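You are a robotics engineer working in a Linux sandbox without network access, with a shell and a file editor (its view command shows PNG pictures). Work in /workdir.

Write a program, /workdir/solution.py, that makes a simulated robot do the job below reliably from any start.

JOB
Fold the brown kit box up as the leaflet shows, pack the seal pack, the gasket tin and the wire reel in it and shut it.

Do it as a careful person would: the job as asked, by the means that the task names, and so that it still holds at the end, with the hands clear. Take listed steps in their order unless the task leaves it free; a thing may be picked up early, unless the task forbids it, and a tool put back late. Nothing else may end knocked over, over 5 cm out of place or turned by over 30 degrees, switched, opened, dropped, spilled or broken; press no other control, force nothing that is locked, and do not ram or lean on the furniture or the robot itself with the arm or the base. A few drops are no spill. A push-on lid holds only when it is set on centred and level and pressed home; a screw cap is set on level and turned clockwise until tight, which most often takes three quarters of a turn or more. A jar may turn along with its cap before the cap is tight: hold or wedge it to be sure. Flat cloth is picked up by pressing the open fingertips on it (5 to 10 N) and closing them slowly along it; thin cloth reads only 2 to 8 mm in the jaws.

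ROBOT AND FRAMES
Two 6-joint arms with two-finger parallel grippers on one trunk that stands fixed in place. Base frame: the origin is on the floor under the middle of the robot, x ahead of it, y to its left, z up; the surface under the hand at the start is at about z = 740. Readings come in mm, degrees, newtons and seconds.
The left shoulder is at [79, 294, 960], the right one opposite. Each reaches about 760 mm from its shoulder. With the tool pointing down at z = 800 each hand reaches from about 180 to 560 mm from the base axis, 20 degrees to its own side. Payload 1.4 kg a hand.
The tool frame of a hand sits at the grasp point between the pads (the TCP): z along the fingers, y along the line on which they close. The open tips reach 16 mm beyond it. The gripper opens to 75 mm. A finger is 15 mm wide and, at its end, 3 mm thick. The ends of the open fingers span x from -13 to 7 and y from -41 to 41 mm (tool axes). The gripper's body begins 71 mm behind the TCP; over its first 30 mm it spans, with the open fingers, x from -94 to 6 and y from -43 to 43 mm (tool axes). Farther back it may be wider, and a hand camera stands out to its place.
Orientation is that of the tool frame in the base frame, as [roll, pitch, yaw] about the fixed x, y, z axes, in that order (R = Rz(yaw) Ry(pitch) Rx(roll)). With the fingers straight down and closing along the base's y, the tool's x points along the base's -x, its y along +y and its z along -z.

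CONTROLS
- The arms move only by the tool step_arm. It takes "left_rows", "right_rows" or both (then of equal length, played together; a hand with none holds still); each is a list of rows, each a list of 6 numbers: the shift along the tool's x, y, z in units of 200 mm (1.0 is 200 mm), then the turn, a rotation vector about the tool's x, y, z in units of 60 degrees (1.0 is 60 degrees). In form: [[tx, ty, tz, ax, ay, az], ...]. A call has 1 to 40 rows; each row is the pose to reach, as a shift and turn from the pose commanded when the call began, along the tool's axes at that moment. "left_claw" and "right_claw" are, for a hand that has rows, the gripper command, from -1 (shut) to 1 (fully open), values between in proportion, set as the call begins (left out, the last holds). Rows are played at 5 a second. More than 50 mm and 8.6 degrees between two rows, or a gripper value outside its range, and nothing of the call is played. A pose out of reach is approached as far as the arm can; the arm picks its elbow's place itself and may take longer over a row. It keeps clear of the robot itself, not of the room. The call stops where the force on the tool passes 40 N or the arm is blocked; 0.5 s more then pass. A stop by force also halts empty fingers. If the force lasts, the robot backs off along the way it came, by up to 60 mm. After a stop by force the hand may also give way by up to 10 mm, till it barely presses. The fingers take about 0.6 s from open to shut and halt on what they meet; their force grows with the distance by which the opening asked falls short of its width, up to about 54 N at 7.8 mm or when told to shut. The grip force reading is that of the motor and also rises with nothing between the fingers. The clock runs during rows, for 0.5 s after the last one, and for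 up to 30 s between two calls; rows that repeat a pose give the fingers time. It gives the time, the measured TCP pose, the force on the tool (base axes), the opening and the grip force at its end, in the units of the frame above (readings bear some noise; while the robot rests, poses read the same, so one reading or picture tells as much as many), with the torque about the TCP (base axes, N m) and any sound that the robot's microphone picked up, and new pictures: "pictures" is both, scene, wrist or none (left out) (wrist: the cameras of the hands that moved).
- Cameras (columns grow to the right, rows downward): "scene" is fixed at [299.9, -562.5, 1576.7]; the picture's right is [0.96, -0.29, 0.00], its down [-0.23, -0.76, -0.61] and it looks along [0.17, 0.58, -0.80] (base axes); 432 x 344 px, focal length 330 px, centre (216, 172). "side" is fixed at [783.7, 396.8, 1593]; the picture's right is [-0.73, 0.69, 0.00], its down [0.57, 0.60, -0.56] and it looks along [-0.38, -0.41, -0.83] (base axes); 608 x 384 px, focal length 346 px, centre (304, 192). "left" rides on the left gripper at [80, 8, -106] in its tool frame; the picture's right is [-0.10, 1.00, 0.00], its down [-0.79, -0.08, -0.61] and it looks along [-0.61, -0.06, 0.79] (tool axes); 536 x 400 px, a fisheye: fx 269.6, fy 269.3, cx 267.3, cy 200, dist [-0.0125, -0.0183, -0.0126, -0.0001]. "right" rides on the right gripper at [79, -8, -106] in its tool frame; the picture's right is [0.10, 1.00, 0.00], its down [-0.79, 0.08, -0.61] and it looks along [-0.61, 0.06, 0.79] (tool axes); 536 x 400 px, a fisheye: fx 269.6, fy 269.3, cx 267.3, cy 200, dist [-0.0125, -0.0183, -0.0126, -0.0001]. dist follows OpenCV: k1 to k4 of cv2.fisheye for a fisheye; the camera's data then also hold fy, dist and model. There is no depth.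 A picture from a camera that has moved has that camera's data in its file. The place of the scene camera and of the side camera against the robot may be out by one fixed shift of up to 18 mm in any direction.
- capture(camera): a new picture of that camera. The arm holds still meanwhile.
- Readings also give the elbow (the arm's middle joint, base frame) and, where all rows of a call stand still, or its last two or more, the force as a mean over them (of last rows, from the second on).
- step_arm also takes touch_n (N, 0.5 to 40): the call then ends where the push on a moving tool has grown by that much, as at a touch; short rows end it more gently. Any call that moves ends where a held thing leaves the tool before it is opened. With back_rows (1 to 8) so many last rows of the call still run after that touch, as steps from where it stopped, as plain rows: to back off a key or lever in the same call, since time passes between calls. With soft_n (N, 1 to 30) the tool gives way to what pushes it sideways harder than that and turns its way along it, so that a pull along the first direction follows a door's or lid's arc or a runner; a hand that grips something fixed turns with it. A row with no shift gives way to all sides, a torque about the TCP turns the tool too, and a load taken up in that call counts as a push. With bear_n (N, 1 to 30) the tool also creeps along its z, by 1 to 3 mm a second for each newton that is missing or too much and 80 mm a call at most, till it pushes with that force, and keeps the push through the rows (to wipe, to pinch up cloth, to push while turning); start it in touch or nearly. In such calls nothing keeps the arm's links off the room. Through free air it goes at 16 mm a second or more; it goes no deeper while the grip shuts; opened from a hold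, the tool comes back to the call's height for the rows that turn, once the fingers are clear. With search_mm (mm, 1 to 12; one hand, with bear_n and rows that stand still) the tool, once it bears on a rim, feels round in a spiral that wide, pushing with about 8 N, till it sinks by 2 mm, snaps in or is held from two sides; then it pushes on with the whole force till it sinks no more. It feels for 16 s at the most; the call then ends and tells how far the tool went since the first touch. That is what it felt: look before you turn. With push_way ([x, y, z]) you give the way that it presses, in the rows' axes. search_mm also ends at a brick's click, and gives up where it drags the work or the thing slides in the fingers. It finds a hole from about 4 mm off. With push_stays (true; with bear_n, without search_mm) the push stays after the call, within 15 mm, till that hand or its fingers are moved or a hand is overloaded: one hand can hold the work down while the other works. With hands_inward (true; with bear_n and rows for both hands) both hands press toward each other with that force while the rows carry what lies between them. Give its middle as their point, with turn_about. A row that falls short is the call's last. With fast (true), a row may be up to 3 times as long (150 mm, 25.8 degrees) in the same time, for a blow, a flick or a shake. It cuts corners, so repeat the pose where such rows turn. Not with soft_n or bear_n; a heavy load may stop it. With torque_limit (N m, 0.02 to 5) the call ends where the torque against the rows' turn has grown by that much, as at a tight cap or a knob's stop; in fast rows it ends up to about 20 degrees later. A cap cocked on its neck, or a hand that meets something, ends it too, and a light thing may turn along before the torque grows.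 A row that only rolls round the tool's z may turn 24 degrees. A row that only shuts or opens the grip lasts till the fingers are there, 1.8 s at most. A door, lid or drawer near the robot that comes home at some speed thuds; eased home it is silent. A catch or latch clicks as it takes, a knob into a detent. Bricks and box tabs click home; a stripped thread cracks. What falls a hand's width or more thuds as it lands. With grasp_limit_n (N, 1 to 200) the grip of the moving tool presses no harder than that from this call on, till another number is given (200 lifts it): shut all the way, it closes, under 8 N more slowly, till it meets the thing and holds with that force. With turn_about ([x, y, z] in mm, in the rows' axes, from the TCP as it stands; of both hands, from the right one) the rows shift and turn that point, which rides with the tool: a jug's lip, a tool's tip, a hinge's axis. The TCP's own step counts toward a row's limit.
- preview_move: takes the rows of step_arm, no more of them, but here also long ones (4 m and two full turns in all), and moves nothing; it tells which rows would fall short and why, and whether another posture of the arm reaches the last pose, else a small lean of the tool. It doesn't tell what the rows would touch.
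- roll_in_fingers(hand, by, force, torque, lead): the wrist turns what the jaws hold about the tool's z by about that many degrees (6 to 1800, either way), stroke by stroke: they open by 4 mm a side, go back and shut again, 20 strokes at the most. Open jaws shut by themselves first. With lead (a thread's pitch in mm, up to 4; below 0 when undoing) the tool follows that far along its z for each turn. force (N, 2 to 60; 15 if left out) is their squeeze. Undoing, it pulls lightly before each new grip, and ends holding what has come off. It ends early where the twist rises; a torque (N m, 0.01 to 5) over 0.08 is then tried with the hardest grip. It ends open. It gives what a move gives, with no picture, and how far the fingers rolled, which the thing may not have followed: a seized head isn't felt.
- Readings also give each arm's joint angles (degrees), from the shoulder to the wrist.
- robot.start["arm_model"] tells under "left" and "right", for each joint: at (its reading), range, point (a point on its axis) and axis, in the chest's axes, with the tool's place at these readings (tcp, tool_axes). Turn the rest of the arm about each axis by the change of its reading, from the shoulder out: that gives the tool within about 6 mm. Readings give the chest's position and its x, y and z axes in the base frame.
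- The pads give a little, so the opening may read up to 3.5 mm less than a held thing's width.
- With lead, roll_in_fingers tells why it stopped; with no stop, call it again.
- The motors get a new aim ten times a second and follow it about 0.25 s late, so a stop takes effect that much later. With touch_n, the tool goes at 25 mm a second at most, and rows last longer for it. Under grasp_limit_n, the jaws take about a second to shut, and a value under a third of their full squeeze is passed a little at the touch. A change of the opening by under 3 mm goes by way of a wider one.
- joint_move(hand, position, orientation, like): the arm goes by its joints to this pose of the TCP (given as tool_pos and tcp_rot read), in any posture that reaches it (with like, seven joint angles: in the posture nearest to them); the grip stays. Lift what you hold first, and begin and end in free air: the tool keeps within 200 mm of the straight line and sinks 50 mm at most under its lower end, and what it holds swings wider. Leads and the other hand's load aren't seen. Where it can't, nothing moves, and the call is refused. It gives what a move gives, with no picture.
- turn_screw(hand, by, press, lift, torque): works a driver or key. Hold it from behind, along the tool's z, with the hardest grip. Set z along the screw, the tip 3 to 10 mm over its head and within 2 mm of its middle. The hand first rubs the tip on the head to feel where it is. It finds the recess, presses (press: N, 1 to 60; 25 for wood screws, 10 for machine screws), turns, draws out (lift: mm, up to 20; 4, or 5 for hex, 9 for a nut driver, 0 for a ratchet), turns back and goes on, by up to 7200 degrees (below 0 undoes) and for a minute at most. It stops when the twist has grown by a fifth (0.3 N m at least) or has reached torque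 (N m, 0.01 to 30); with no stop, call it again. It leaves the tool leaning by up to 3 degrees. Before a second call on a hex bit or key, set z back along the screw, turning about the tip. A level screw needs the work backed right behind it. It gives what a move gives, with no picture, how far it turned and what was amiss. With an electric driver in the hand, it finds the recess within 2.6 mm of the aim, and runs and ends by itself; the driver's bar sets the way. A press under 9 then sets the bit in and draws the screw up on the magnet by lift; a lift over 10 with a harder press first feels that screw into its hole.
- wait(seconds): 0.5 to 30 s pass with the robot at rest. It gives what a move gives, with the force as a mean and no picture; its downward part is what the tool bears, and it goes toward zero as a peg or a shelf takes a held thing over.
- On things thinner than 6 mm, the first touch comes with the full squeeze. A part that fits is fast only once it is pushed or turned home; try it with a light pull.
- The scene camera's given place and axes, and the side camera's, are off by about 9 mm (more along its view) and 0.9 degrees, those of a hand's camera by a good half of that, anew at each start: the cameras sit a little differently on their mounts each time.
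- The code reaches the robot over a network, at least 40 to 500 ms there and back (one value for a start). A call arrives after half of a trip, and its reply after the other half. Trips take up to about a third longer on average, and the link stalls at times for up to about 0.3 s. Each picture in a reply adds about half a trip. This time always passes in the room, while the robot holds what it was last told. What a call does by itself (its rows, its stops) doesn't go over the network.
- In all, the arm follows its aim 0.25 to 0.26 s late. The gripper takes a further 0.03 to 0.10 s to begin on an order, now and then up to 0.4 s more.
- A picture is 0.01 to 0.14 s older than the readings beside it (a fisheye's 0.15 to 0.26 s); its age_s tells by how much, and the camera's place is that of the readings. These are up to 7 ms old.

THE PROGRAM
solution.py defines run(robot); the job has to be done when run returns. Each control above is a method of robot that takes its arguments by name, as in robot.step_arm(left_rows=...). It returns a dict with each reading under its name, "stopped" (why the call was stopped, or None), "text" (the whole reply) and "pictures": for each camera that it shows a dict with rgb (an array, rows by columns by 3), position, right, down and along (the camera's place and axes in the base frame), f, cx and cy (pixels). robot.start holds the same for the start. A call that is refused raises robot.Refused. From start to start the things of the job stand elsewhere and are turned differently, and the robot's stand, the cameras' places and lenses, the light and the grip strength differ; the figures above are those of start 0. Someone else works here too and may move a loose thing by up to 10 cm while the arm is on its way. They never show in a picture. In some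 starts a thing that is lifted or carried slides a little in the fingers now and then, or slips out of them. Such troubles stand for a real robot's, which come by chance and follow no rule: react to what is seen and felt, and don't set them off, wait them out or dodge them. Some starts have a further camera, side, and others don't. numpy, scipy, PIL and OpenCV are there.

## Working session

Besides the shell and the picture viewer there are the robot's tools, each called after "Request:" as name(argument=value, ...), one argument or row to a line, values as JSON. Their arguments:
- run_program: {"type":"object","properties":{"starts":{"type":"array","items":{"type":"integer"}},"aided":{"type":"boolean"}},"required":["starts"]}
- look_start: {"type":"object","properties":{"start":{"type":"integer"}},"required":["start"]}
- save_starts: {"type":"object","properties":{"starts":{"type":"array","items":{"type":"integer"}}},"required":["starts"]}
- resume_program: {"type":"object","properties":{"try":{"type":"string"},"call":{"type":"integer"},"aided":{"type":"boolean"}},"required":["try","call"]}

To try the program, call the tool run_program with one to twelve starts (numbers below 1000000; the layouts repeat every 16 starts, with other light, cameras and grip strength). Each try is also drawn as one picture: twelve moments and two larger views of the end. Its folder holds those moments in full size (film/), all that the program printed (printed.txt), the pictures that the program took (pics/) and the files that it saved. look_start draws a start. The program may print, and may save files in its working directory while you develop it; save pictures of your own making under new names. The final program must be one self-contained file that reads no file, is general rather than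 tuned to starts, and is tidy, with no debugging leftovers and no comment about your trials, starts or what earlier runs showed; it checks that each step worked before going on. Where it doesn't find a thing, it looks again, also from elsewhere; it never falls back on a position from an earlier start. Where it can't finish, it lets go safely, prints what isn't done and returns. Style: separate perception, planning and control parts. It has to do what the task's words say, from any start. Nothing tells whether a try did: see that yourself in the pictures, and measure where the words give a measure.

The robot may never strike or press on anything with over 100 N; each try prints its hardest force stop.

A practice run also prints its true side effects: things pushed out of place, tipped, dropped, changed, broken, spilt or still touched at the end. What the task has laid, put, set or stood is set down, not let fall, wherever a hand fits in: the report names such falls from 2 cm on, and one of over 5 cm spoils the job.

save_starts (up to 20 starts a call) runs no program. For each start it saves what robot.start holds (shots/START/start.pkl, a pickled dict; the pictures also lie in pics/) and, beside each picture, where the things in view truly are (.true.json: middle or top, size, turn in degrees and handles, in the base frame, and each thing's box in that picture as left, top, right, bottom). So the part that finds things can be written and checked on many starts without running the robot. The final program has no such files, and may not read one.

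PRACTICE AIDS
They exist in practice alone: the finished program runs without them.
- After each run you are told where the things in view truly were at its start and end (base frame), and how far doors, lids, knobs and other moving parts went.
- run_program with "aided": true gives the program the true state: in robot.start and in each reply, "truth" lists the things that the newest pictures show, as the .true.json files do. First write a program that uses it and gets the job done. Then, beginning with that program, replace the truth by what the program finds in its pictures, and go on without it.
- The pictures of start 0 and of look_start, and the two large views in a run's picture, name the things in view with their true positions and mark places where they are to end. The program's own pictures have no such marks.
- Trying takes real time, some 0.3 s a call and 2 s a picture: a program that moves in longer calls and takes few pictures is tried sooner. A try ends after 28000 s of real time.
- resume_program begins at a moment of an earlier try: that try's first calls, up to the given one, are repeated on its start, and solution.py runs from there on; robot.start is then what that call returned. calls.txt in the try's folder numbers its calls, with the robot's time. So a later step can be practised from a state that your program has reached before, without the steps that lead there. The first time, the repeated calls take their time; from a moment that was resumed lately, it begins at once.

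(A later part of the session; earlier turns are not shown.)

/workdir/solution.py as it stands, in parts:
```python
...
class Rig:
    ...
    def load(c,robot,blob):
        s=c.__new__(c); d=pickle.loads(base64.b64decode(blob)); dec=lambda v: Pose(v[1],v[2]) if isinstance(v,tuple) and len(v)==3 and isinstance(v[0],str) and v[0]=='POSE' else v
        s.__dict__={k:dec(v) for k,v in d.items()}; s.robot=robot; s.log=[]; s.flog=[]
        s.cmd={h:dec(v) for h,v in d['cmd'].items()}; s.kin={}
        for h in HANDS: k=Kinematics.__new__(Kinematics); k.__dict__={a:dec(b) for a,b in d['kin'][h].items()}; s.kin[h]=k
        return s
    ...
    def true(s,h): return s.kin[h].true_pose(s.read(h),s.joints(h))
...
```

```bash
cd /workdir && ls && wc -l src/* dev/* && cat dev/rig.py && cat dev/e.py && cat dev/mk.py
```

```text
dev
old
pics
runs
shots
solution.py
src
start0
v
  176 src/10_geometry.py
   96 src/30_camera.py
   56 src/35_flat.py
   16 dev/e.py
    3 dev/lib.py
    5 dev/mk.py
   12 dev/mont.py
  101 dev/rig.py
  465 total

import pickle, time, base64
np.set_printoptions(precision=1, suppress=True, linewidth=170)
class Rig:
    def __init__(s,robot):
        s.robot=robot; s.truth={}; s.calls=0; s.note(robot.start)
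        s.kin={h:Kinematics(robot.start,h) for h in HANDS}
        s.cmd={h:s.read(h) for h in HANDS}
        for h in HANDS:
            s.kin[h].mount=s.read(h).inverse()@Camera(robot.start['pictures'][h]).pose; s.kin[h].tool_in_camera=s.kin[h].mount.inverse()
        s.log=[]; s.flog=[]
    def save(s,name):
        d={k:v for k,v in s.__dict__.items() if k not in('robot','log','flog','kin','cmd','last')}
        enc=lambda v: ('POSE',v.p,v.R) if isinstance(v,Pose) else v
        d={k:enc(v) for k,v in d.items()}
        d['kin']={h:{k:enc(v) for k,v in s.kin[h].__dict__.items()} for h in HANDS}; d['cmd']={h:enc(s.cmd[h]) for h in HANDS}
        d['last']={k:v for k,v in s.last.items() if k!='pictures'}
        pickle.dump(d,open(f'state_{name}.pkl','wb')); print('saved',name,'at call',s.calls)
    @classmethod
    def load(c,robot,blob):
        s=c.__new__(c); d=pickle.loads(base64.b64decode(blob)); dec=lambda v: Pose(v[1],v[2]) if isinstance(v,tuple) and len(v)==3 and isinstance(v[0],str) and v[0]=='POSE' else v
        s.__dict__={k:dec(v) for k,v in d.items()}; s.robot=robot; s.log=[]; s.flog=[]
        s.cmd={h:dec(v) for h,v in d['cmd'].items()}; s.kin={}
        for h in HANDS: k=Kinematics.__new__(Kinematics); k.__dict__={a:dec(b) for a,b in d['kin'][h].items()}; s.kin[h]=k
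        return s
    def note(s,rep):
        if 'clock' in rep and 'left_tool_pos' in rep: s.last=rep
        for t in rep.get('truth') or []: s.truth[t['name']]=dict(t,call=s.calls)
        return rep
    def read(s,h): return Pose(s.last[h+'_tool_pos'],Rotation.from_euler('xyz',s.last[h+'_tcp_rot'],degrees=True).as_matrix())
    def joints(s,h): return np.array(s.last[h+'_joint angles'])[s.kin[h].used]
    def true(s,h): return s.kin[h].true_pose(s.read(h),s.joints(h))
    def go(s,paths,claws={},speed=40,spin=8,hold=0,**kw):
        paths={h:(p if isinstance(p,list) else [p]) for h,p in paths.items()}
        n=max(len(p) for p in paths.values()); way={}
        for h,p in paths.items():
            q=s.joints(h); way[h]=[s.cmd[h]]
            for T in p+[p[-1]]*(n-len(p)):
                if T is None: way[h].append(way[h][-1]); continue
                r,q=s.kin[h].read_pose(T,q)
                if getattr(T,'force',None) is not None: r=s.kin[h].pushing(q,T.force)
                way[h].append(r)
        rows={h:[] for h in paths}
        for i in range(n):
            k=max(1,*[math.ceil(max(np.array(way[h][i].gap(way[h][i+1]))/[speed,spin])) for h in paths])
            for h in paths: rows[h]+=[way[h][i].towards(way[h][i+1],j/k) for j in range(1,k+1)]
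        for h in paths: rows[h]+=[rows[h][-1]]*hold
        N=len(rows[h])
        for a in range(0,N,40):
            args={}
            for h in paths:
                inv=s.cmd[h].inverse()
                args[h+'_rows']=[[*map(float,(inv@T).p/200),*map(float,to_rotvec((inv@T).R)/60)] for T in rows[h][a:a+40]]
                if h in claws: args[h+'_claw']=claws[h]/37.5-1
            s.calls+=1; rep=s.note(s.robot.step_arm(**args,**kw)); bad=False
            for h in paths: s.cmd[h]=rows[h][a:a+40][-1]
            extra=[l[:170] for l in rep['text'].split('\n') if not l.startswith(('left_','right_','chest','clock','left joints','right joints','stops so far'))]
            if extra: print('  #',s.calls,extra)
            for h in paths: s.flog.append((h,s.kin[h].solve(s.cmd[h],s.joints(h))[0],s.joints(h),s.last[h+'_contact_force'],s.last[h+'_wrist_torque'],bool(extra)))
            for h in paths:
                if rep['stopped'] or any(k.startswith(h+' hand out of reach') for k in rep): s.cmd[h]=s.read(h); bad=True
            if bad: break
        return rep
    def cap(s,c):
        s.calls+=1; pic=s.note(s.robot.capture(camera=c))['pictures'][c]
        if c not in HANDS: s.log.append((s.calls,c,pic,None,None,dict(s.truth))); return Camera(pic)
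        T=s.kin[c].camera_pose(s.kin[c].posture(s.read(c),s.joints(c)))
        s.log.append((s.calls,c,pic,(T.p,T.R),{h:(s.true(h).p,s.true(h).R,s.last[h+'_gripper_width']) for h in HANDS},dict(s.truth)))
        return Camera(pic,T)
    def dump(s): pickle.dump(s.log,open('log.pkl','wb')); pickle.dump(s.flog,open('flog.pkl','wb'))
    def st(s,h,pt=(0,0,16)):
        T=s.box.inverse()@s.true(h); r=s.read(h)
        return f"{h[0]} tip{T(pt)} lag{s.box.R.T@(r.p-s.cmd[h].p)} F{s.box.R.T@np.array(s.last[h+'_contact_force'])} w{s.last[h+'_gripper_width']}"
    def angles(s):
        ab={'right side':'nS','left side':'fS','right front ear':'nFE','left front ear':'fFE','right back ear':'nBE','left back ear':'fBE','front wall':'FW','wall top':'WT','inner wall':'IW','back wall':'BW','lid':'LID','lid flap':'FL','right lid wing':'nW','left lid wing':'fW'}
        b=s.truth['brown kit box']
        return ' '.join(f"{v}={s.truth['brown kit box '+k]['now']:.0f}"+('' if s.truth['brown kit box '+k]['call']>=s.calls-2 else '?') for k,v in ab.items() if abs(s.truth.get('brown kit box '+k,{'now':0})['now'])>.9)+f" box{b['centre']} {b['yaw']} t{b['tilt']}"
    def peek(s,label='',cams=('side','scene')):
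        for c in cams: s.cap(c)
        print(f'[{s.calls}]',label,s.angles())
def calibration(g):
    b=g.truth['brown kit box']; blank=vec(b['centre'][0],b['centre'][1],(b['yaw'])%360-180); B=table_pose(*blank); views=[]
    for k,(u,v,z,lu,lv,yaw) in enumerate([(-60,130,200,.2,.1,0),(-40,90,130,.1,.6,-50),(20,90,110,.4,.5,-10),(-90,90,110,.1,.2,30),(-80,70,90,-.1,.9,-70),(-50,110,160,.1,.1,-70)]):
        tg={}
        for h,sg in (('left',1),('right',-1)):
            tg[h]=Pose(B((u,sg*v-(0 if sg>0 else 60),z)),tool_axes(B.R@vec(lu,-sg*lv,-1),B.R@turn(Z,sg*yaw)@-X))
        g.go(tg,hold=2,speed=48,spin=8.5)
        for h in HANDS: views.append((h,g.kin[h].posture(g.read(h),g.joints(h)),g.cap(h)))
    blank=calibrate(g.kin,views,blank); g.box=table_pose(*blank); print(blank)
    for h in HANDS:
        k=g.kin[h]; k.tool_in_camera=locate_tool([v[2] for v in views if v[0]==h],k.mount); print(h,k.tool_in_camera.inverse().p-k.mount.p,k.errors[18:21],k.errors[:6],k.errors[12:18])
def at(g,tip,along,side,pt=(0,0,16),F=None):
    R=tool_axes(along,side); T=g.box@Pose(np.array(tip,float)-R@np.array(pt,float),R)
    if F is not None: T.force=g.box.R@np.array(F,float)
    return T
def retruth(g):
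    """aided: follow the box by the change of its true place"""
    b=g.truth['brown kit box']; now=table_pose(b['centre'][0],b['centre'][1],b['yaw']%360-180)
    g.box=g.off@now
def setoff(g):
    b=g.truth['brown kit box']; g.off=g.box@table_pose(b['centre'][0],b['centre'][1],b['yaw']%360-180).inverse()
def run(robot):
    g=Rig.load(robot,STATE); C=(5.5,0,16); setoff(g)
    L=lambda p,F=None: at(g,p,(.08,-.4,-1),(0,1,0),C,F)
    pt=(5.5,38,16); H=(30,65,3)
    g.go({'left':L((30,65,30))})
    g.go({'left':[L(H),L(H,(0,0,-18))]},speed=8,hold=2)
    tilt,F=12,7
    R=lambda p,F=None,t=tilt: at(g,p,(sin(t),0.35,-cos(t)),(0,-1,0),pt,F)
    g.go({'right':[R((-145,-30,60)),R((-143,-30,20))]},claws={'right':75})
    g.go({'right':[R((-140,-30,0)),R((-139,-30,0),(0,0,-3))]},speed=6)
    g.go({'right':R((-136,-30,0),(F,0,-3)),'left':L(H,(-F*.4,0,-18))},speed=8,hold=1); print(tilt,F,g.st('right',pt))
    for t,f in ((5,7),(12,7),(20,6),(30,4),(45,2)):
        g.go({'right':[R((-86.5-49*cos(t),-30,49*sin(t)),(f*cos(t)+1.5*sin(t),0,1.5*cos(t)-f*sin(t)))]},speed=4); print(g.st('right',pt),end=' '); g.peek('',['side'])
    g.go({'right':[R((-165,-30,40))],'left':L(H,(0,0,-12))},speed=10); g.peek('off',['side']); retruth(g)
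    g.save('s45')
    g.dump()
import sys,glob,base64
# mk.py exp.py [state.pkl]
s=''.join(open(f).read() for f in sorted(glob.glob('/workdir/src/*.py')))+open('/workdir/dev/rig.py').read()
if len(sys.argv)>2: s+='\nSTATE=%r\n'%base64.b64encode(open(sys.argv[2],'rb').read())
open('/workdir/solution.py','w').write(s+open(sys.argv[1]).read())
```

```bash
cd /workdir && cat src/10_geometry.py src/30_camera.py src/35_flat.py
```

```text
import math

import cv2
import numpy as np
from scipy.ndimage import gaussian_filter1d
from scipy.optimize import least_squares
from scipy.spatial.transform import Rotation

HANDS = ("left", "right")
TABLE_Z = 740.0
X, Y, Z = np.eye(3)


# ---------------------------------------------------------------- geometry

def vec(*values):
    return np.array(values, float)


def unit(v):
    v = np.asarray(v, float)
    return v / np.linalg.norm(v)


def sin(degrees):
    return math.sin(math.radians(degrees))


def cos(degrees):
    return math.cos(math.radians(degrees))


def turn(axis, degrees):
    """Rotation matrix about a unit axis."""
    x, y, z = axis
    k = np.array([[0, -z, y], [z, 0, -x], [-y, x, 0]])
    return np.eye(3) + sin(degrees) * k + (1 - cos(degrees)) * (k @ k)


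def from_rotvec(degrees):
    angle = math.sqrt(degrees[0] ** 2 + degrees[1] ** 2 + degrees[2] ** 2)
    return turn(np.asarray(degrees) / angle, angle) if angle > 1e-9 else np.eye(3)


def to_rotvec(matrix):
    return Rotation.from_matrix(matrix).as_rotvec(degrees=True)


class Pose:
    """A rigid placement: position p (mm) and axes R."""

    def __init__(self, p=(0, 0, 0), R=None):
        self.p = np.array(p, float)
        self.R = np.eye(3) if R is None else R

    def __matmul__(self, other):
        return Pose(self.p + self.R @ other.p, self.R @ other.R)

    def __call__(self, points):
        return np.asarray(points, float) @ self.R.T + self.p

    def inverse(self):
        return Pose(-self.R.T @ self.p, self.R.T)

    def shifted(self, shift):
        return Pose(self.p + shift, self.R)

    def towards(self, other, share):
        return Pose(self.p + (other.p - self.p) * share,
                    self.R @ from_rotvec(to_rotvec(self.R.T @ other.R) * share))

    def gap(self, other):
        """Distance (mm) and angle (degrees) to another pose."""
        return np.linalg.norm(other.p - self.p), np.linalg.norm(to_rotvec(self.R.T @ other.R))


def small_pose(six):
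    return Pose(six[:3], from_rotvec(six[3:6]))


def table_pose(x, y, yaw):
    return Pose((x, y, TABLE_Z), turn(Z, yaw))


def tool_axes(along, camera_side):
    """Tool axes with the fingers along one direction and the camera towards another."""
    z = unit(along)
    x = unit(np.asarray(camera_side, float) - z * np.dot(camera_side, z))
    return np.column_stack([x, np.cross(z, x), z])


class Kinematics:
    """One arm as its motors see it, and a calibrated map to where the tool truly is."""

    # prior spread of: joint zeros, sag per N m, foot of the arm, camera mount
    SPREAD = np.array([2.5] * 6 + [0.05, 0.08, 0.08, 0.6, 0.6, 0.2] + [6] * 3 + [0.6] * 3 + [5] * 3 + [0.5] * 3)

    STIFFNESS = vec(80, 80, 80, 10, 10, 10)  # N m per radian

    def __init__(self, start, hand):
        model = start["arm_model"][hand]
        used = [i for i, axis in enumerate(model["axis"]) if np.linalg.norm(axis) > 0.5]
        chest = Pose(start["chest position"], np.array(start["chest axes"]).T)
        self.used = used
        self.home = np.array(model["at"])[used]
        self.limits = np.array(model["range"])[used]
        self.points = chest(np.array(model["point"])[used])
        self.axes = [unit(chest.R @ model["axis"][i]) for i in used]
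        axes = Rotation.from_matrix(chest.R @ np.array(model["tool_axes"]).T).as_matrix()
        self.tool = Pose(chest(model["tcp"]), axes)
        self.errors = np.zeros(len(self.SPREAD))
        self.mount = Pose()
        self.tool_in_camera = Pose()

    def chain(self, joints):
        """Tool pose, and a point and the direction of each joint's axis."""
        R, t, points, axes = np.eye(3), np.zeros(3), [], []
        for point, axis, angle in zip(self.points, self.axes, joints - self.home):
            p, a = R @ point + t, R @ axis
            step = turn(a, angle)
            R, t = step @ R, step @ (t - p) + p
            points.append(p)
            axes.append(a)
        return Pose(t, R) @ self.tool, np.array(points), np.array(axes)

    def solve(self, pose, joints=None):
        """Joint angles for a pose, and by how much (mm) they miss it."""
        joints = np.array(self.home if joints is None else joints, float)
        for _ in range(30):
            tool, points, axes = self.chain(joints)
            miss = np.r_[pose.p - tool.p, 3.5 * to_rotvec(pose.R @ tool.R.T)]
            if np.linalg.norm(miss) < 0.05:
                break
            jacobian = np.vstack([np.cross(axes, tool.p - points).T, 200 * axes.T])
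            step = np.degrees(np.linalg.solve(jacobian.T @ jacobian + 30 * np.eye(6), jacobian.T @ miss))
            step *= min(1, 25 / (np.abs(step).max() + 1e-9))
            joints = np.clip(joints + step, *self.limits.T)
        return joints, np.linalg.norm(miss)

    def posture(self, pose, joints=None):
        """Joint angles of a read pose, with the rough gravity torque on each joint."""
        joints, _ = self.solve(pose, joints)
        tool, points, axes = self.chain(joints)
        masses = [(tool((-44, 0, -110)), 10, 6), (points[3], 12, 3), (points[2], 16, 2)]
        torques = np.zeros(6)
        for centre, weight, carried_by in masses:
            moments = np.cross(centre - points[:carried_by], -weight * Z)
            torques[:carried_by] += (moments * axes[:carried_by]).sum(1) / 1000
        return joints, torques

    def camera_pose(self, posture, errors=None):
        errors = self.errors if errors is None else errors
        joints, torques = posture
        tool = self.chain(joints + errors[:6] + errors[6:12] * torques)[0]
        centre = Pose((400, 0, 800))
        foot = centre @ small_pose(errors[12:18]) @ centre.inverse()
        return foot @ tool @ Pose(errors[18:21]) @ self.mount @ Pose(R=from_rotvec(errors[21:24]))

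    def true_pose(self, read, joints=None):
        return self.camera_pose(self.posture(read, joints)) @ self.tool_in_camera

    def read_pose(self, true, joints=None):
        """What the motors read when the tool truly has this pose, and the joint angles there."""
        read = true
        for _ in range(3):
            posture = self.posture(read, joints)
            joints = posture[0]
            read = read @ (self.camera_pose(posture) @ self.tool_in_camera).inverse() @ true
        return read, joints

    def pushing(self, joints, force):
        """The command under which the tool stays at these joints while its tips exert a force."""
        tool, points, axes = self.chain(joints)
        torques = np.cross(axes, (tool((0, 0, 16)) - points) / 1000) @ force
        return self.chain(joints + np.degrees(torques / self.STIFFNESS))[0]


# ---------------------------------------------------------------- perception

class Camera:
    """A picture with its lens and its place."""

    def __init__(self, picture, pose=None):
        self.rgb = picture["rgb"].astype(np.float32)
        axes = np.column_stack([picture["right"], picture["down"], picture["along"]])
        self.pose = pose or Pose(picture["position"], Rotation.from_matrix(axes).as_matrix())
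        self.focal = vec(picture["f"], picture.get("fy", picture["f"]))
        self.centre = vec(picture["cx"], picture["cy"])
        self.fisheye = picture["dist"] if picture.get("model") == "fisheye" else None

    def _stretch(self, angle):
        k, a2 = self.fisheye, angle * angle
        return 1 + a2 * (k[0] + a2 * (k[1] + a2 * (k[2] + a2 * k[3])))

    def project(self, points, pose=None):
        pose = pose or self.pose
        local = (points - pose.p) @ pose.R
        if self.fisheye is None:
            return local[..., :2] / np.maximum(local[..., 2:], 1e-3) * self.focal + self.centre
        radius = np.hypot(local[..., 0], local[..., 1]) + 1e-9
        angle = np.minimum(np.arctan2(radius, local[..., 2]), 1.35)
        return local[..., :2] * (angle * self._stretch(angle) / radius)[..., None] * self.focal + self.centre

    def local_rays(self, pixels):
        m = (np.asarray(pixels, float) - self.centre) / self.focal
        radius = np.linalg.norm(m, axis=-1) + 1e-9
        angle = np.arctan(radius)
        if self.fisheye is not None:
            for _ in range(12):
                angle = np.minimum(radius / self._stretch(angle), 1.4)
        return np.concatenate([m * (np.sin(angle) / radius)[..., None], np.cos(angle)[..., None]], -1)

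    def on_level(self, pixels, z):
        rays = self.local_rays(pixels) @ self.pose.R.T
        return self.pose.p + rays * ((z - self.pose.p[2]) / rays[..., 2])[..., None]

    def sees(self, pixels, margin=6):
        rows, columns = self.rgb.shape[:2]
        inside = ((pixels > margin) & (pixels < (columns - margin, rows - margin))).all(-1)
        if self.fisheye is not None:
            inside &= np.linalg.norm(pixels - self.centre, axis=-1) < 260 - margin
        return inside


def sample(image, pixels):
    """Interpolated values of an image at an array of pixel positions."""
    flat = pixels.reshape(-1, 2).astype(np.float32)
    grid = np.vstack([flat, np.zeros((-len(flat) % 1024, 2), np.float32)]).reshape(-1, 1024, 2)
    values = cv2.remap(image, grid[..., 0], grid[..., 1], cv2.INTER_LINEAR)
    return values.reshape((-1,) + image.shape[2:])[:len(flat)].reshape(pixels.shape[:-1] + image.shape[2:])


FINGERTIPS = np.array([[5.5, -39, 16], [5.5, 39, 16]])


def find_fingertip(brightness, near):
    """Pixel of the point of a dark finger that reaches up the picture, or None."""
    x0, y0 = int(near[0]) - 32, int(near[1]) - 30
    window = cv2.resize(brightness[y0:y0 + 72, x0:x0 + 64], None, fx=4, fy=4, interpolation=cv2.INTER_CUBIC)
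    dark = np.percentile(window[-40:], 10)
    labels = cv2.connectedComponents((window < dark + 35).astype(np.uint8))[1]
    if not labels[-1].any():
        return None
    ys, xs = np.nonzero(labels == np.bincount(labels[-1][labels[-1] > 0]).argmax())
    top = ys.min()
    column = xs[ys == top][0]
    if top < 12 or top > 240 or column < 10:
        return None
    behind = np.median(window[max(0, top - 24):top - 6, column - 10:column + 10])
    labels = cv2.connectedComponents((window[top - 10:top + 30] < (dark + behind) / 2).astype(np.uint8))[1]
    label = labels[-1, int(xs[ys == top + 29].mean())]
    ys, xs = np.nonzero(labels == label)
    if label == 0 or behind < dark + 50 or np.ptp(xs) > 70:
        return None
    return vec(x0 + (xs[ys < ys.min() + 8].mean() + 0.5) / 4 - 0.5, y0 + (top - 10 + ys.min()) / 4 - 0.5)


def locate_tool(cameras, mount):
    """The tool's pose in the frame of its camera, from the open fingertips in its pictures."""
    camera, tips = cameras[0], []
    for near in camera.project(FINGERTIPS, mount):
        found = [find_fingertip(c.rgb.max(-1), near) for c in cameras]
        found = [pixel for pixel in found if pixel is not None]
        if not found:
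            return None
        tips.append(np.median(found, 0))

    def misfit(d):
        return np.r_[(camera.project(FINGERTIPS, mount @ small_pose(d)) - tips).ravel() / 0.3, d[:3] / 6, d[3:] / 0.5]

    return (mount @ small_pose(least_squares(misfit, np.zeros(6)).x)).inverse()


HALF=[(0,-323.5),(64,-323.5),(77,-283.5),None,(82,-275.8),(121.7,-260.7),(121.7,-183.5),(112.5,-164.7),(103.5,-151.9),(94.7,-143.6),(84,-138.2),
      None,(89,-135.5),(123,-135.5),(133.3,-114),(133.3,-78),None,(135.5,-78),(135.5,78),None,(133.5,78),(133.5,117.5),(123,137.3),(89,137.3),None,(83.5,137),(80.5,184.5),(65,184.5),None,(64,187.3),(30,187.3),None,(29,184.5),(0,184.5)]
def outline(step=6):
    P=[];N=[]
    for a,b in zip(HALF[:-1],HALF[1:]):
        if a is None or b is None: continue
        a=np.array(a,float); b=np.array(b,float); L=np.linalg.norm(b-a)
        d=(b-a)/L; n=np.array([d[1],-d[0]])
        for t in np.linspace(3,L-3,max(2,int(L/step))):
            for m in (1,-1): P.append((a+d*t)*[m,1]); N.append(n*[m,1])
    return np.c_[np.array(P),np.full(len(P),3.)],np.c_[np.array(N),np.zeros(len(P))]
def flat_edges(cam,pose,reach):
    P,N=outline()
    im=cam.rgb; ch=im[...,0]-im[...,2]; lum=im.mean(-1)
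    uv=cam.project(P,pose); T=np.cross(N,Z); t=cam.project(P+T,pose)-uv; t/=np.linalg.norm(t,axis=1)[:,None]+1e-9
    n=np.c_[t[:,1],-t[:,0]]; n*=np.sign(((cam.project(P+N,pose)-uv)*n).sum(1))[:,None]
    s=np.arange(-reach-4,reach+4.01,.5); pts=uv[:,None]+s[None,:,None]*n[:,None]
    prof=sum(sample(ch,pts+k*t[:,None]) for k in (-1.5,0,1.5))/3; L=sample(lum,pts)
    g=-gaussian_filter1d(prof,2,axis=1,order=1); g[:,:8]=0; g[:,-9:]=0
    i=g.argmax(1).clip(8,len(s)-10); r=np.arange(len(P)); a,b,c=g[r,i-1],g[r,i],g[r,i+1]
    off=s[i]+.5*np.clip(.5*(a-c)/(a-2*b+c-1e-6),-1,1)
    ok=(b>3)&(L[r,i+8]>.7*L[r,i-8])&(prof[r,i-8]-prof[r,i+8]>20)&cam.sees(uv)
    return P[ok],(uv+off[:,None]*n)[ok],n[ok]
def fit_flat(cam,pose):
    for reach in (30,20,12,8,4,3,3):
        P,e,n=flat_edges(cam,pose,reach)
        if len(P)<30: return None
        f=lambda d: np.r_[((cam.project(P,pose@small_pose(d))-e)*n).sum(1),d[:3]/10,d[3:]/3]
        r=least_squares(f,np.zeros(6),loss='cauchy',f_scale=reach/4); pose=pose@small_pose(r.x)
    good=np.abs(r.fun[:-6])<1.2
    if good.sum()<50 or good.mean()<.75: return None
    return pose,P[good],e[good],n[good]
def calibrate(kins,views,blank):
    """views: (hand, posture, cam). blank: x,y,yaw"""
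    data=[]
    for h,post,cam in views:
        f=fit_flat(cam,table_pose(*blank).inverse()@kins[h].camera_pose(post))
        if f is None: print('bad view',h); continue
        pose,P,e,n=f
        g=lambda d: ((cam.project(P,pose@small_pose(d))-e)*n).sum(1)
        J=np.array([(g(d*.01)-g(d*0))/.01 for d in np.eye(6)]).T
        cov=np.linalg.inv(J.T@J/1.2**2+np.eye(6)*1e-3)
        A=np.zeros((6,6)); A[:3,:3]=np.eye(3)*.4; A[3:,3:]=np.eye(3)*.08
        data.append((h,post,pose,np.linalg.cholesky(np.linalg.inv(cov+A@A)).T))
    n=len(Kinematics.SPREAD)
    def f(y):
        B=table_pose(*(blank+y[-3:]*[20,20,5])).inverse(); E={h:y[i*n:i*n+n]*Kinematics.SPREAD for i,h in enumerate(HANDS)}; out=[y]
        for h,post,pose,W in data:
            d=pose.inverse()@B@kins[h].camera_pose(post,E[h]); out.append(W@np.r_[d.p,to_rotvec(d.R)])
        return np.concatenate(out)
    r=least_squares(f,np.zeros(2*n+3),loss='soft_l1',f_scale=2,max_nfev=15)
    for i,h in enumerate(HANDS): kins[h].errors=r.x[i*n:i*n+n]*Kinematics.SPREAD
    print('calib',len(data),'rms',np.sqrt(np.mean(r.fun[2*n+3:]**2)).round(2))
    return blank+r.x[-3:]*[20,20,5]
```

```bash
cd /workdir && ls runs | tail -20 && ls runs/013_start12 runs/013_start12/pics | head -60 && ls start0/pics v | head -80 && cat dev/mont.py dev/lib.py
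```

```text
002_start12
003_start12
003_start4
004_start12
005_start12
006_start12
007_start12
008_start12
009_start12
010_start12
011_start12
012_start12
013_start12
runs/013_start12:
calls.txt
film
film.png
flog.pkl
log.pkl
pics
printed.txt
solution.py
state_s45.pkl

runs/013_start12/pics:
034_side.json
034_side.png
036_side.json
036_side.png
038_side.json
038_side.png
041_side.json
041_side.png
043_side.json
043_side.png
046_side.json
046_side.png
start0/pics:
000_left.json
000_left.png
000_right.json
000_right.png
000_scene.json
000_scene.png
000_side.json
000_side.png

v:
a.png
all_scene.png
avg.npy
leaf.png
res.pkl
s0_left.png
s0_right.png
s0_scene.png
s0_side.png
wr.png
import sys
from PIL import Image
# usage: mont.py out cols scale files... (file may have :x0,y0,x1,y1)
out,cols,sc=sys.argv[1],int(sys.argv[2]),float(sys.argv[3]); ims=[]
for f in sys.argv[4:]:
    f,*c=f.split(':'); im=Image.open(f).convert('RGB')
    if c: im=im.crop(tuple(map(int,c[0].split(','))))
    ims.append(im.resize((int(im.width*sc),int(im.height*sc)),Image.LANCZOS))
W=max(i.width for i in ims); H=max(i.height for i in ims)
M=Image.new('RGB',(W*cols,H*((len(ims)+cols-1)//cols)))
for i,im in enumerate(ims): M.paste(im,((i%cols)*W,(i//cols)*H))
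M.save(out)
import glob
for f in sorted(glob.glob('/workdir/src/*.py'))+['/workdir/dev/rig.py']: exec(compile(open(f).read(),f,'exec'))
def start(i): return pickle.load(open(f'/workdir/shots/{i}/start.pkl','rb'))
```

View /workdir/start0/pics/000_side.png

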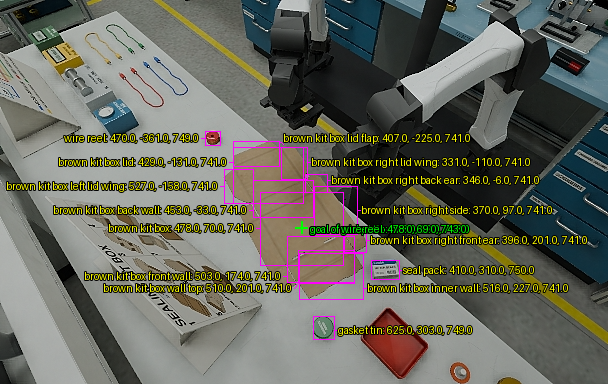

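View /workdir/start0/pics/000_scene.png

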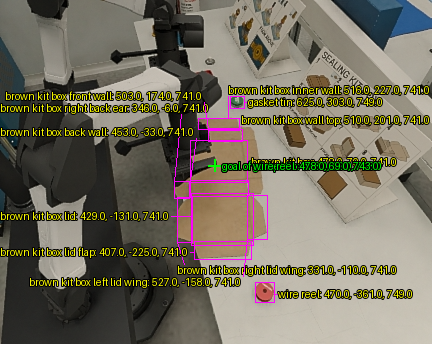

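View /workdir/v/leaf.png

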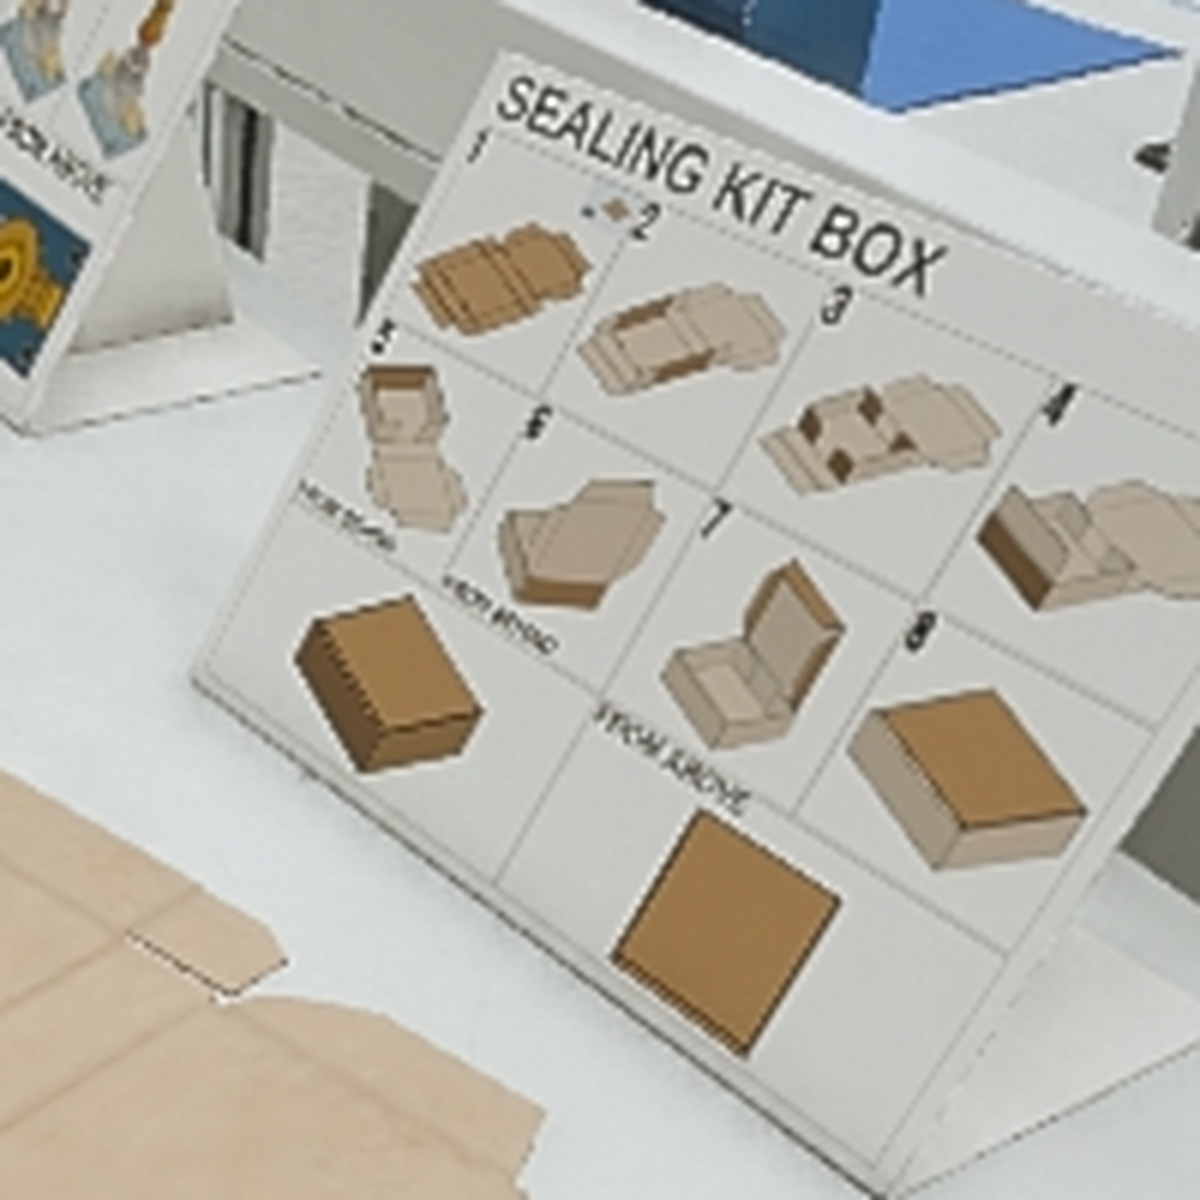

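```bash
cd /workdir && python3 -c "
import json,glob
f=sorted(glob.glob('shots/12/pics/*.true.json'))
print(f)
d=json.load(open(f[-2] if len(f)>1 else f[0]))
for t in (d if isinstance(d,list) else d.get('things',d)): print(t)
"; cat runs/012_start12/printed.txt | tail -30; tail -30 runs/012_start12/solution.py | cut -c1-250
```

```text
['shots/12/pics/000_left.true.json', 'shots/12/pics/000_right.true.json', 'shots/12/pics/000_scene.true.json', 'shots/12/pics/000_side.true.json']
{'name': 'brown kit box', 'centre': [424.0, 27.0, 741.0], 'size': [173.0, 163.0, 3.0], 'yaw': -175.0, 'tilt': 0, 'foot_top_z': [740.0, 743.0], 'box': [179, 121, 253, 183]}
{'name': 'seal pack', 'centre': [353.0, 302.0, 750.0], 'size': [62.0, 40.0, 20.0], 'yaw': 137.0, 'tilt': 0, 'foot_top_z': [740.0, 760.0]}
{'name': 'brown kit box inside', 'top': [425.0, 25.0, 743.0], 'size': [146.0, 126.0], 'yaw': -175.0}
{'name': 'gasket tin', 'centre': [560.0, 323.0, 749.0], 'size': [48.0, 48.0, 19.0], 'yaw': 17.0, 'tilt': 0, 'foot_top_z': [740.0, 759.0], 'box': [112, 203, 131, 222]}
{'name': 'wire reel', 'centre': [328.0, -395.0, 749.0], 'size': [44.0, 44.0, 19.0], 'yaw': -145.0, 'tilt': 0, 'foot_top_z': [740.0, 759.0]}
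{'name': 'brown kit box right back ear', 'centre': [322.0, -88.0, 741.0], 'handles': [[328.0, -108.0, 741.0]], 'moves': 'turns', 'axis': [-1.0, -0.08, 0.0], 'pivot': [319.0, -60.0, 741.0], 'now': 0.0, 'shut_open': [90.0, 0.0], 'box': [254, 126, 272, 144]}
{'name': 'brown kit box right side', 'centre': [314.0, 18.0, 741.0], 'moves': 'turns', 'axis': [-0.08, 1.0, 0.0], 'pivot': [338.0, 20.0, 741.0], 'now': 0.0, 'shut_open': [90.0, 0.0], 'box': [235, 139, 269, 188]}
{'name': 'diaphragm', 'centre': [370.0, 575.0, 751.0], 'size': [42.0, 42.0, 23.0], 'yaw': -90.0, 'tilt': 0, 'foot_top_z': [740.0, 763.0], 'box': [119, 329, 138, 344]}
{'name': 'brown kit box right lid wing', 'centre': [341.0, -191.0, 741.0], 'handles': [[328.0, -203.0, 741.0]], 'moves': 'turns', 'axis': [-0.08, 1.0, 0.0], 'pivot': [360.0, -186.0, 741.0], 'now': 0.0, 'shut_open': [90.0, 0.0], 'box': [258, 93, 283, 125]}
{'name': 'scrap tray', 'centre': [430.0, 435.0, 752.0], 'size': [120.0, 100.0, 25.0], 'yaw': -90.0, 'tilt': 0, 'foot_top_z': [740.0, 765.0]}
{'name': 'brown kit box back wall', 'centre': [433.0, -79.0, 741.0], 'moves': 'turns', 'axis': [-1.0, -0.08, 0.0], 'pivot': [431.0, -54.0, 741.0], 'now': -0.0, 'shut_open': [90.0, 0.0], 'box': [202, 109, 259, 139]}
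{'name': 'ring nut', 'centre': [325.0, 670.0, 748.0], 'size': [57.0, 57.0, 16.0], 'yaw': -90.0, 'tilt': 0, 'foot_top_z': [740.0, 756.0]}
{'name': 'brown kit box right front ear', 'centre': [305.0, 125.0, 741.0], 'handles': [[307.0, 148.0, 741.0]], 'moves': 'turns', 'axis': [1.0, 0.08, 0.0], 'pivot': [307.0, 96.0, 741.0], 'now': -0.0, 'shut_open': [90.0, 0.0], 'box': [228, 182, 250, 205]}
{'name': 'brown kit box lid', 'centre': [441.0, -180.0, 741.0], 'moves': 'turns', 'axis': [-1.0, -0.08, 0.0], 'pivot': [435.0, -103.0, 741.0], 'now': 0.0, 'shut_open': [90.0, 0.0], 'box': [209, 77, 273, 126]}
{'name': 'brown kit box front wall', 'centre': [416.0, 133.0, 741.0], 'moves': 'turns', 'axis': [1.0, 0.08, 0.0], 'pivot': [418.0, 108.0, 741.0], 'now': -0.0, 'shut_open': [90.0, 0.0], 'box': [171, 163, 234, 198]}
{'name': 'torn diaphragm', 'centre': [500.0, 575.0, 751.0], 'size': [42.0, 42.0, 23.0], 'yaw': -90.0, 'tilt': 0, 'foot_top_z': [740.0, 763.0], 'box': [74, 303, 92, 321]}
12 6 r tip[-134.5  -31.4    0.9] lag[-30.3  -4.7  -8. ] F[-5.6 -0.6  2.6] w74.8
r tip[-133.6  -31.7    1.7] lag[-40.1 -13.1 -20.3] F[-6.3 -1.7  0.1] w74.8 [26]   box[425.0, 27.0, 742.0] -175.0 t0
r tip[-133.3  -31.9    3.6] lag[-39.4 -12.7 -23.9] F[-5.6 -1.  -1.5] w74.8 [28]   box[425.0, 26.0, 742.0] -175.0 t0
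r tip[-133.4  -32.1    9.7] lag[-39.4 -12.4 -23. ] F[-5.  -1.1 -0.1] w74.8 [30]  fS=2 box[425.0, 26.0, 744.0] -175.0 t2
r tip[-132.7  -32.5   15.9] lag[-38.5 -12.2 -23.8] F[-5.4 -0.9 -0.3] w74.8 [32]  fS=4 BW=1 box[425.0, 26.0, 747.0] -175.0 t4
r tip[-131.9  -32.6   27.4] lag[-38.2 -11.2 -22.5] F[-4.1 -1.3 -1.4] w74.8 [34]  nS=2 fS=6 BW=2 box[426.0, 26.0, 751.0] -175.0 t6
r tip[-129.9  -32.8   42.4] lag[-37.3  -9.9 -21.3] F[-3.3  0.7 -1.1] w74.8 [36]  nS=3 fS=10 FW=1 BW=3 box[427.0, 26.0, 756.0] -175.0 t10
[38] off  box[425.0, 26.0, 742.0] -175.0 t0
12 8 r tip[-133.5  -33.3    1.2] lag[-42.3  -9.1 -14.7] F[-7.7 -1.2  2.9] w74.8
r tip[-132.1  -35.     1.9] lag[-51.5 -18.7 -27.8] F[-7.  -1.2 -0.2] w74.8 [43]   box[426.0, 25.0, 742.0] -174.0 t0
r tip[-131.7  -35.1    3.4] lag[-50.5 -18.  -31.5] F[-6.1 -0.9  0. ] w74.8 [45]   box[426.0, 25.0, 742.0] -174.0 t0
r tip[-131.6  -35.3    8.6] lag[-50.1 -17.6 -31.2] F[-6.8 -0.7 -0.4] w74.8 [47]  fS=2 box[427.0, 25.0, 744.0] -174.0 t2
r tip[-130.8  -36.2   15.8] lag[-49.  -17.6 -30.6] F[-5.6  1.5 -1.5] w74.8 [49]  fS=4 box[427.0, 25.0, 747.0] -174.0 t4
r tip[-130.2  -36.1   26. ] lag[-48.3 -16.1 -30.4] F[-5.7 -1.2 -1.2] w74.8 [51]  nS=1 fS=6 BW=2 box[427.0, 25.0, 751.0] -174.0 t6
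r tip[-128.   -36.6   40.2] lag[-46.8 -14.8 -29.1] F[-6.6 -1.3  0.4] w74.8 [53]  nS=3 fS=10 FW=1 BW=3 box[428.0, 25.0, 756.0] -174.0 t10
[55] off  box[427.0, 25.0, 742.0] -174.0 t0
        k=g.kin[h]; k.tool_in_camera=locate_tool([v[2] for v in views if v[0]==h],k.mount); print(h,k.tool_in_camera.inverse().p-k.mount.p,k.errors[18:21],k.errors[:6],k.errors[12:18])
def at(g,tip,along,side,pt=(0,0,16),F=None):
    R=tool_axes(along,side); T=g.box@Pose(np.array(tip,float)-R@np.array(pt,float),R)
    if F is not None: T.force=g.box.R@np.array(F,float)
    return T
def retruth(g):
    """aided: follow the box by the change of its true place"""
    b=g.truth['brown kit box']; now=table_pose(b['centre'][0],b['centre'][1],b['yaw']%360-180)
    g.box=g.off@now
def setoff(g):
    b=g.truth['brown kit box']; g.off=g.box@table_pose(b['centre'][0],b['centre'][1],b['yaw']%360-180).inverse()

STATE=b'gASVeCoAAAAAAAB9lCiMBXRydXRolH2UKIwNYnJvd24ga2l0IGJveJR9lCiMBG5hbWWUjA1icm93biBraXQgYm94lIwGY2VudHJllF2UKEdAeoAAAAAAAEdAOwAAAAAAAEdAhygAAAAAAGWMBHNpemWUXZQoR0BloAAAAAAAR0BkYAAAAAAAR0AIAAAAAAAAZYwDeWF3lEfAZeAAAAAAAIwEdGlsdJRLAIwKZm9vdF90b3Bfep
def run(robot):
    g=Rig.load(robot,STATE); C=(5.5,0,16); setoff(g)
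    L=lambda p,F=None: at(g,p,(.08,-.33,-1),(0,1,0),C,F)
    pt=(5.5,38,16)
    g.go({'left':L((108,45,30))})
    g.go({'left':[L((108,45,3)),L((108,45,3),(0,0,-20))]},speed=8,hold=2)
    for tilt,F in ((12,6),(12,8)):
        R=lambda p,F=None,th=0: at(g,p,(sin(tilt),0.25,-cos(tilt)),(0,-1,0),pt,F)
        g.go({'right':[R((-145,-30,60)),R((-143,-30,20))]},claws={'right':75})
        g.go({'right':[R((-140,-30,0)),R((-139,-30,0),(0,0,-3))]},speed=6)
        g.go({'right':R((-136,-30,0),(F,0,-3)),'left':L((108,45,3),(-F*.4,0,-20))},speed=8,hold=1); print(tilt,F,g.st('right',pt))
        for t in (0,1.5,3,5,8,12):
            g.go({'right':[R((86.5-222*cos(t),-30,222*sin(t)),(F*cos(t)+1*sin(t),0,1*cos(t)-F*sin(t)))]},speed=4); print(g.st('right',pt),end=' '); g.peek('',['side'])
            if t>2 and g.truth['brown kit box left side']['now']<.5: break
        g.go({'right':[R((-160,-30,60))],'left':L((108,45,3),(0,0,-20))},speed=10); g.peek('off',['side']); retruth(g)
        if abs(g.truth['brown kit box left side']['now'])>4: break
    g.dump()
```

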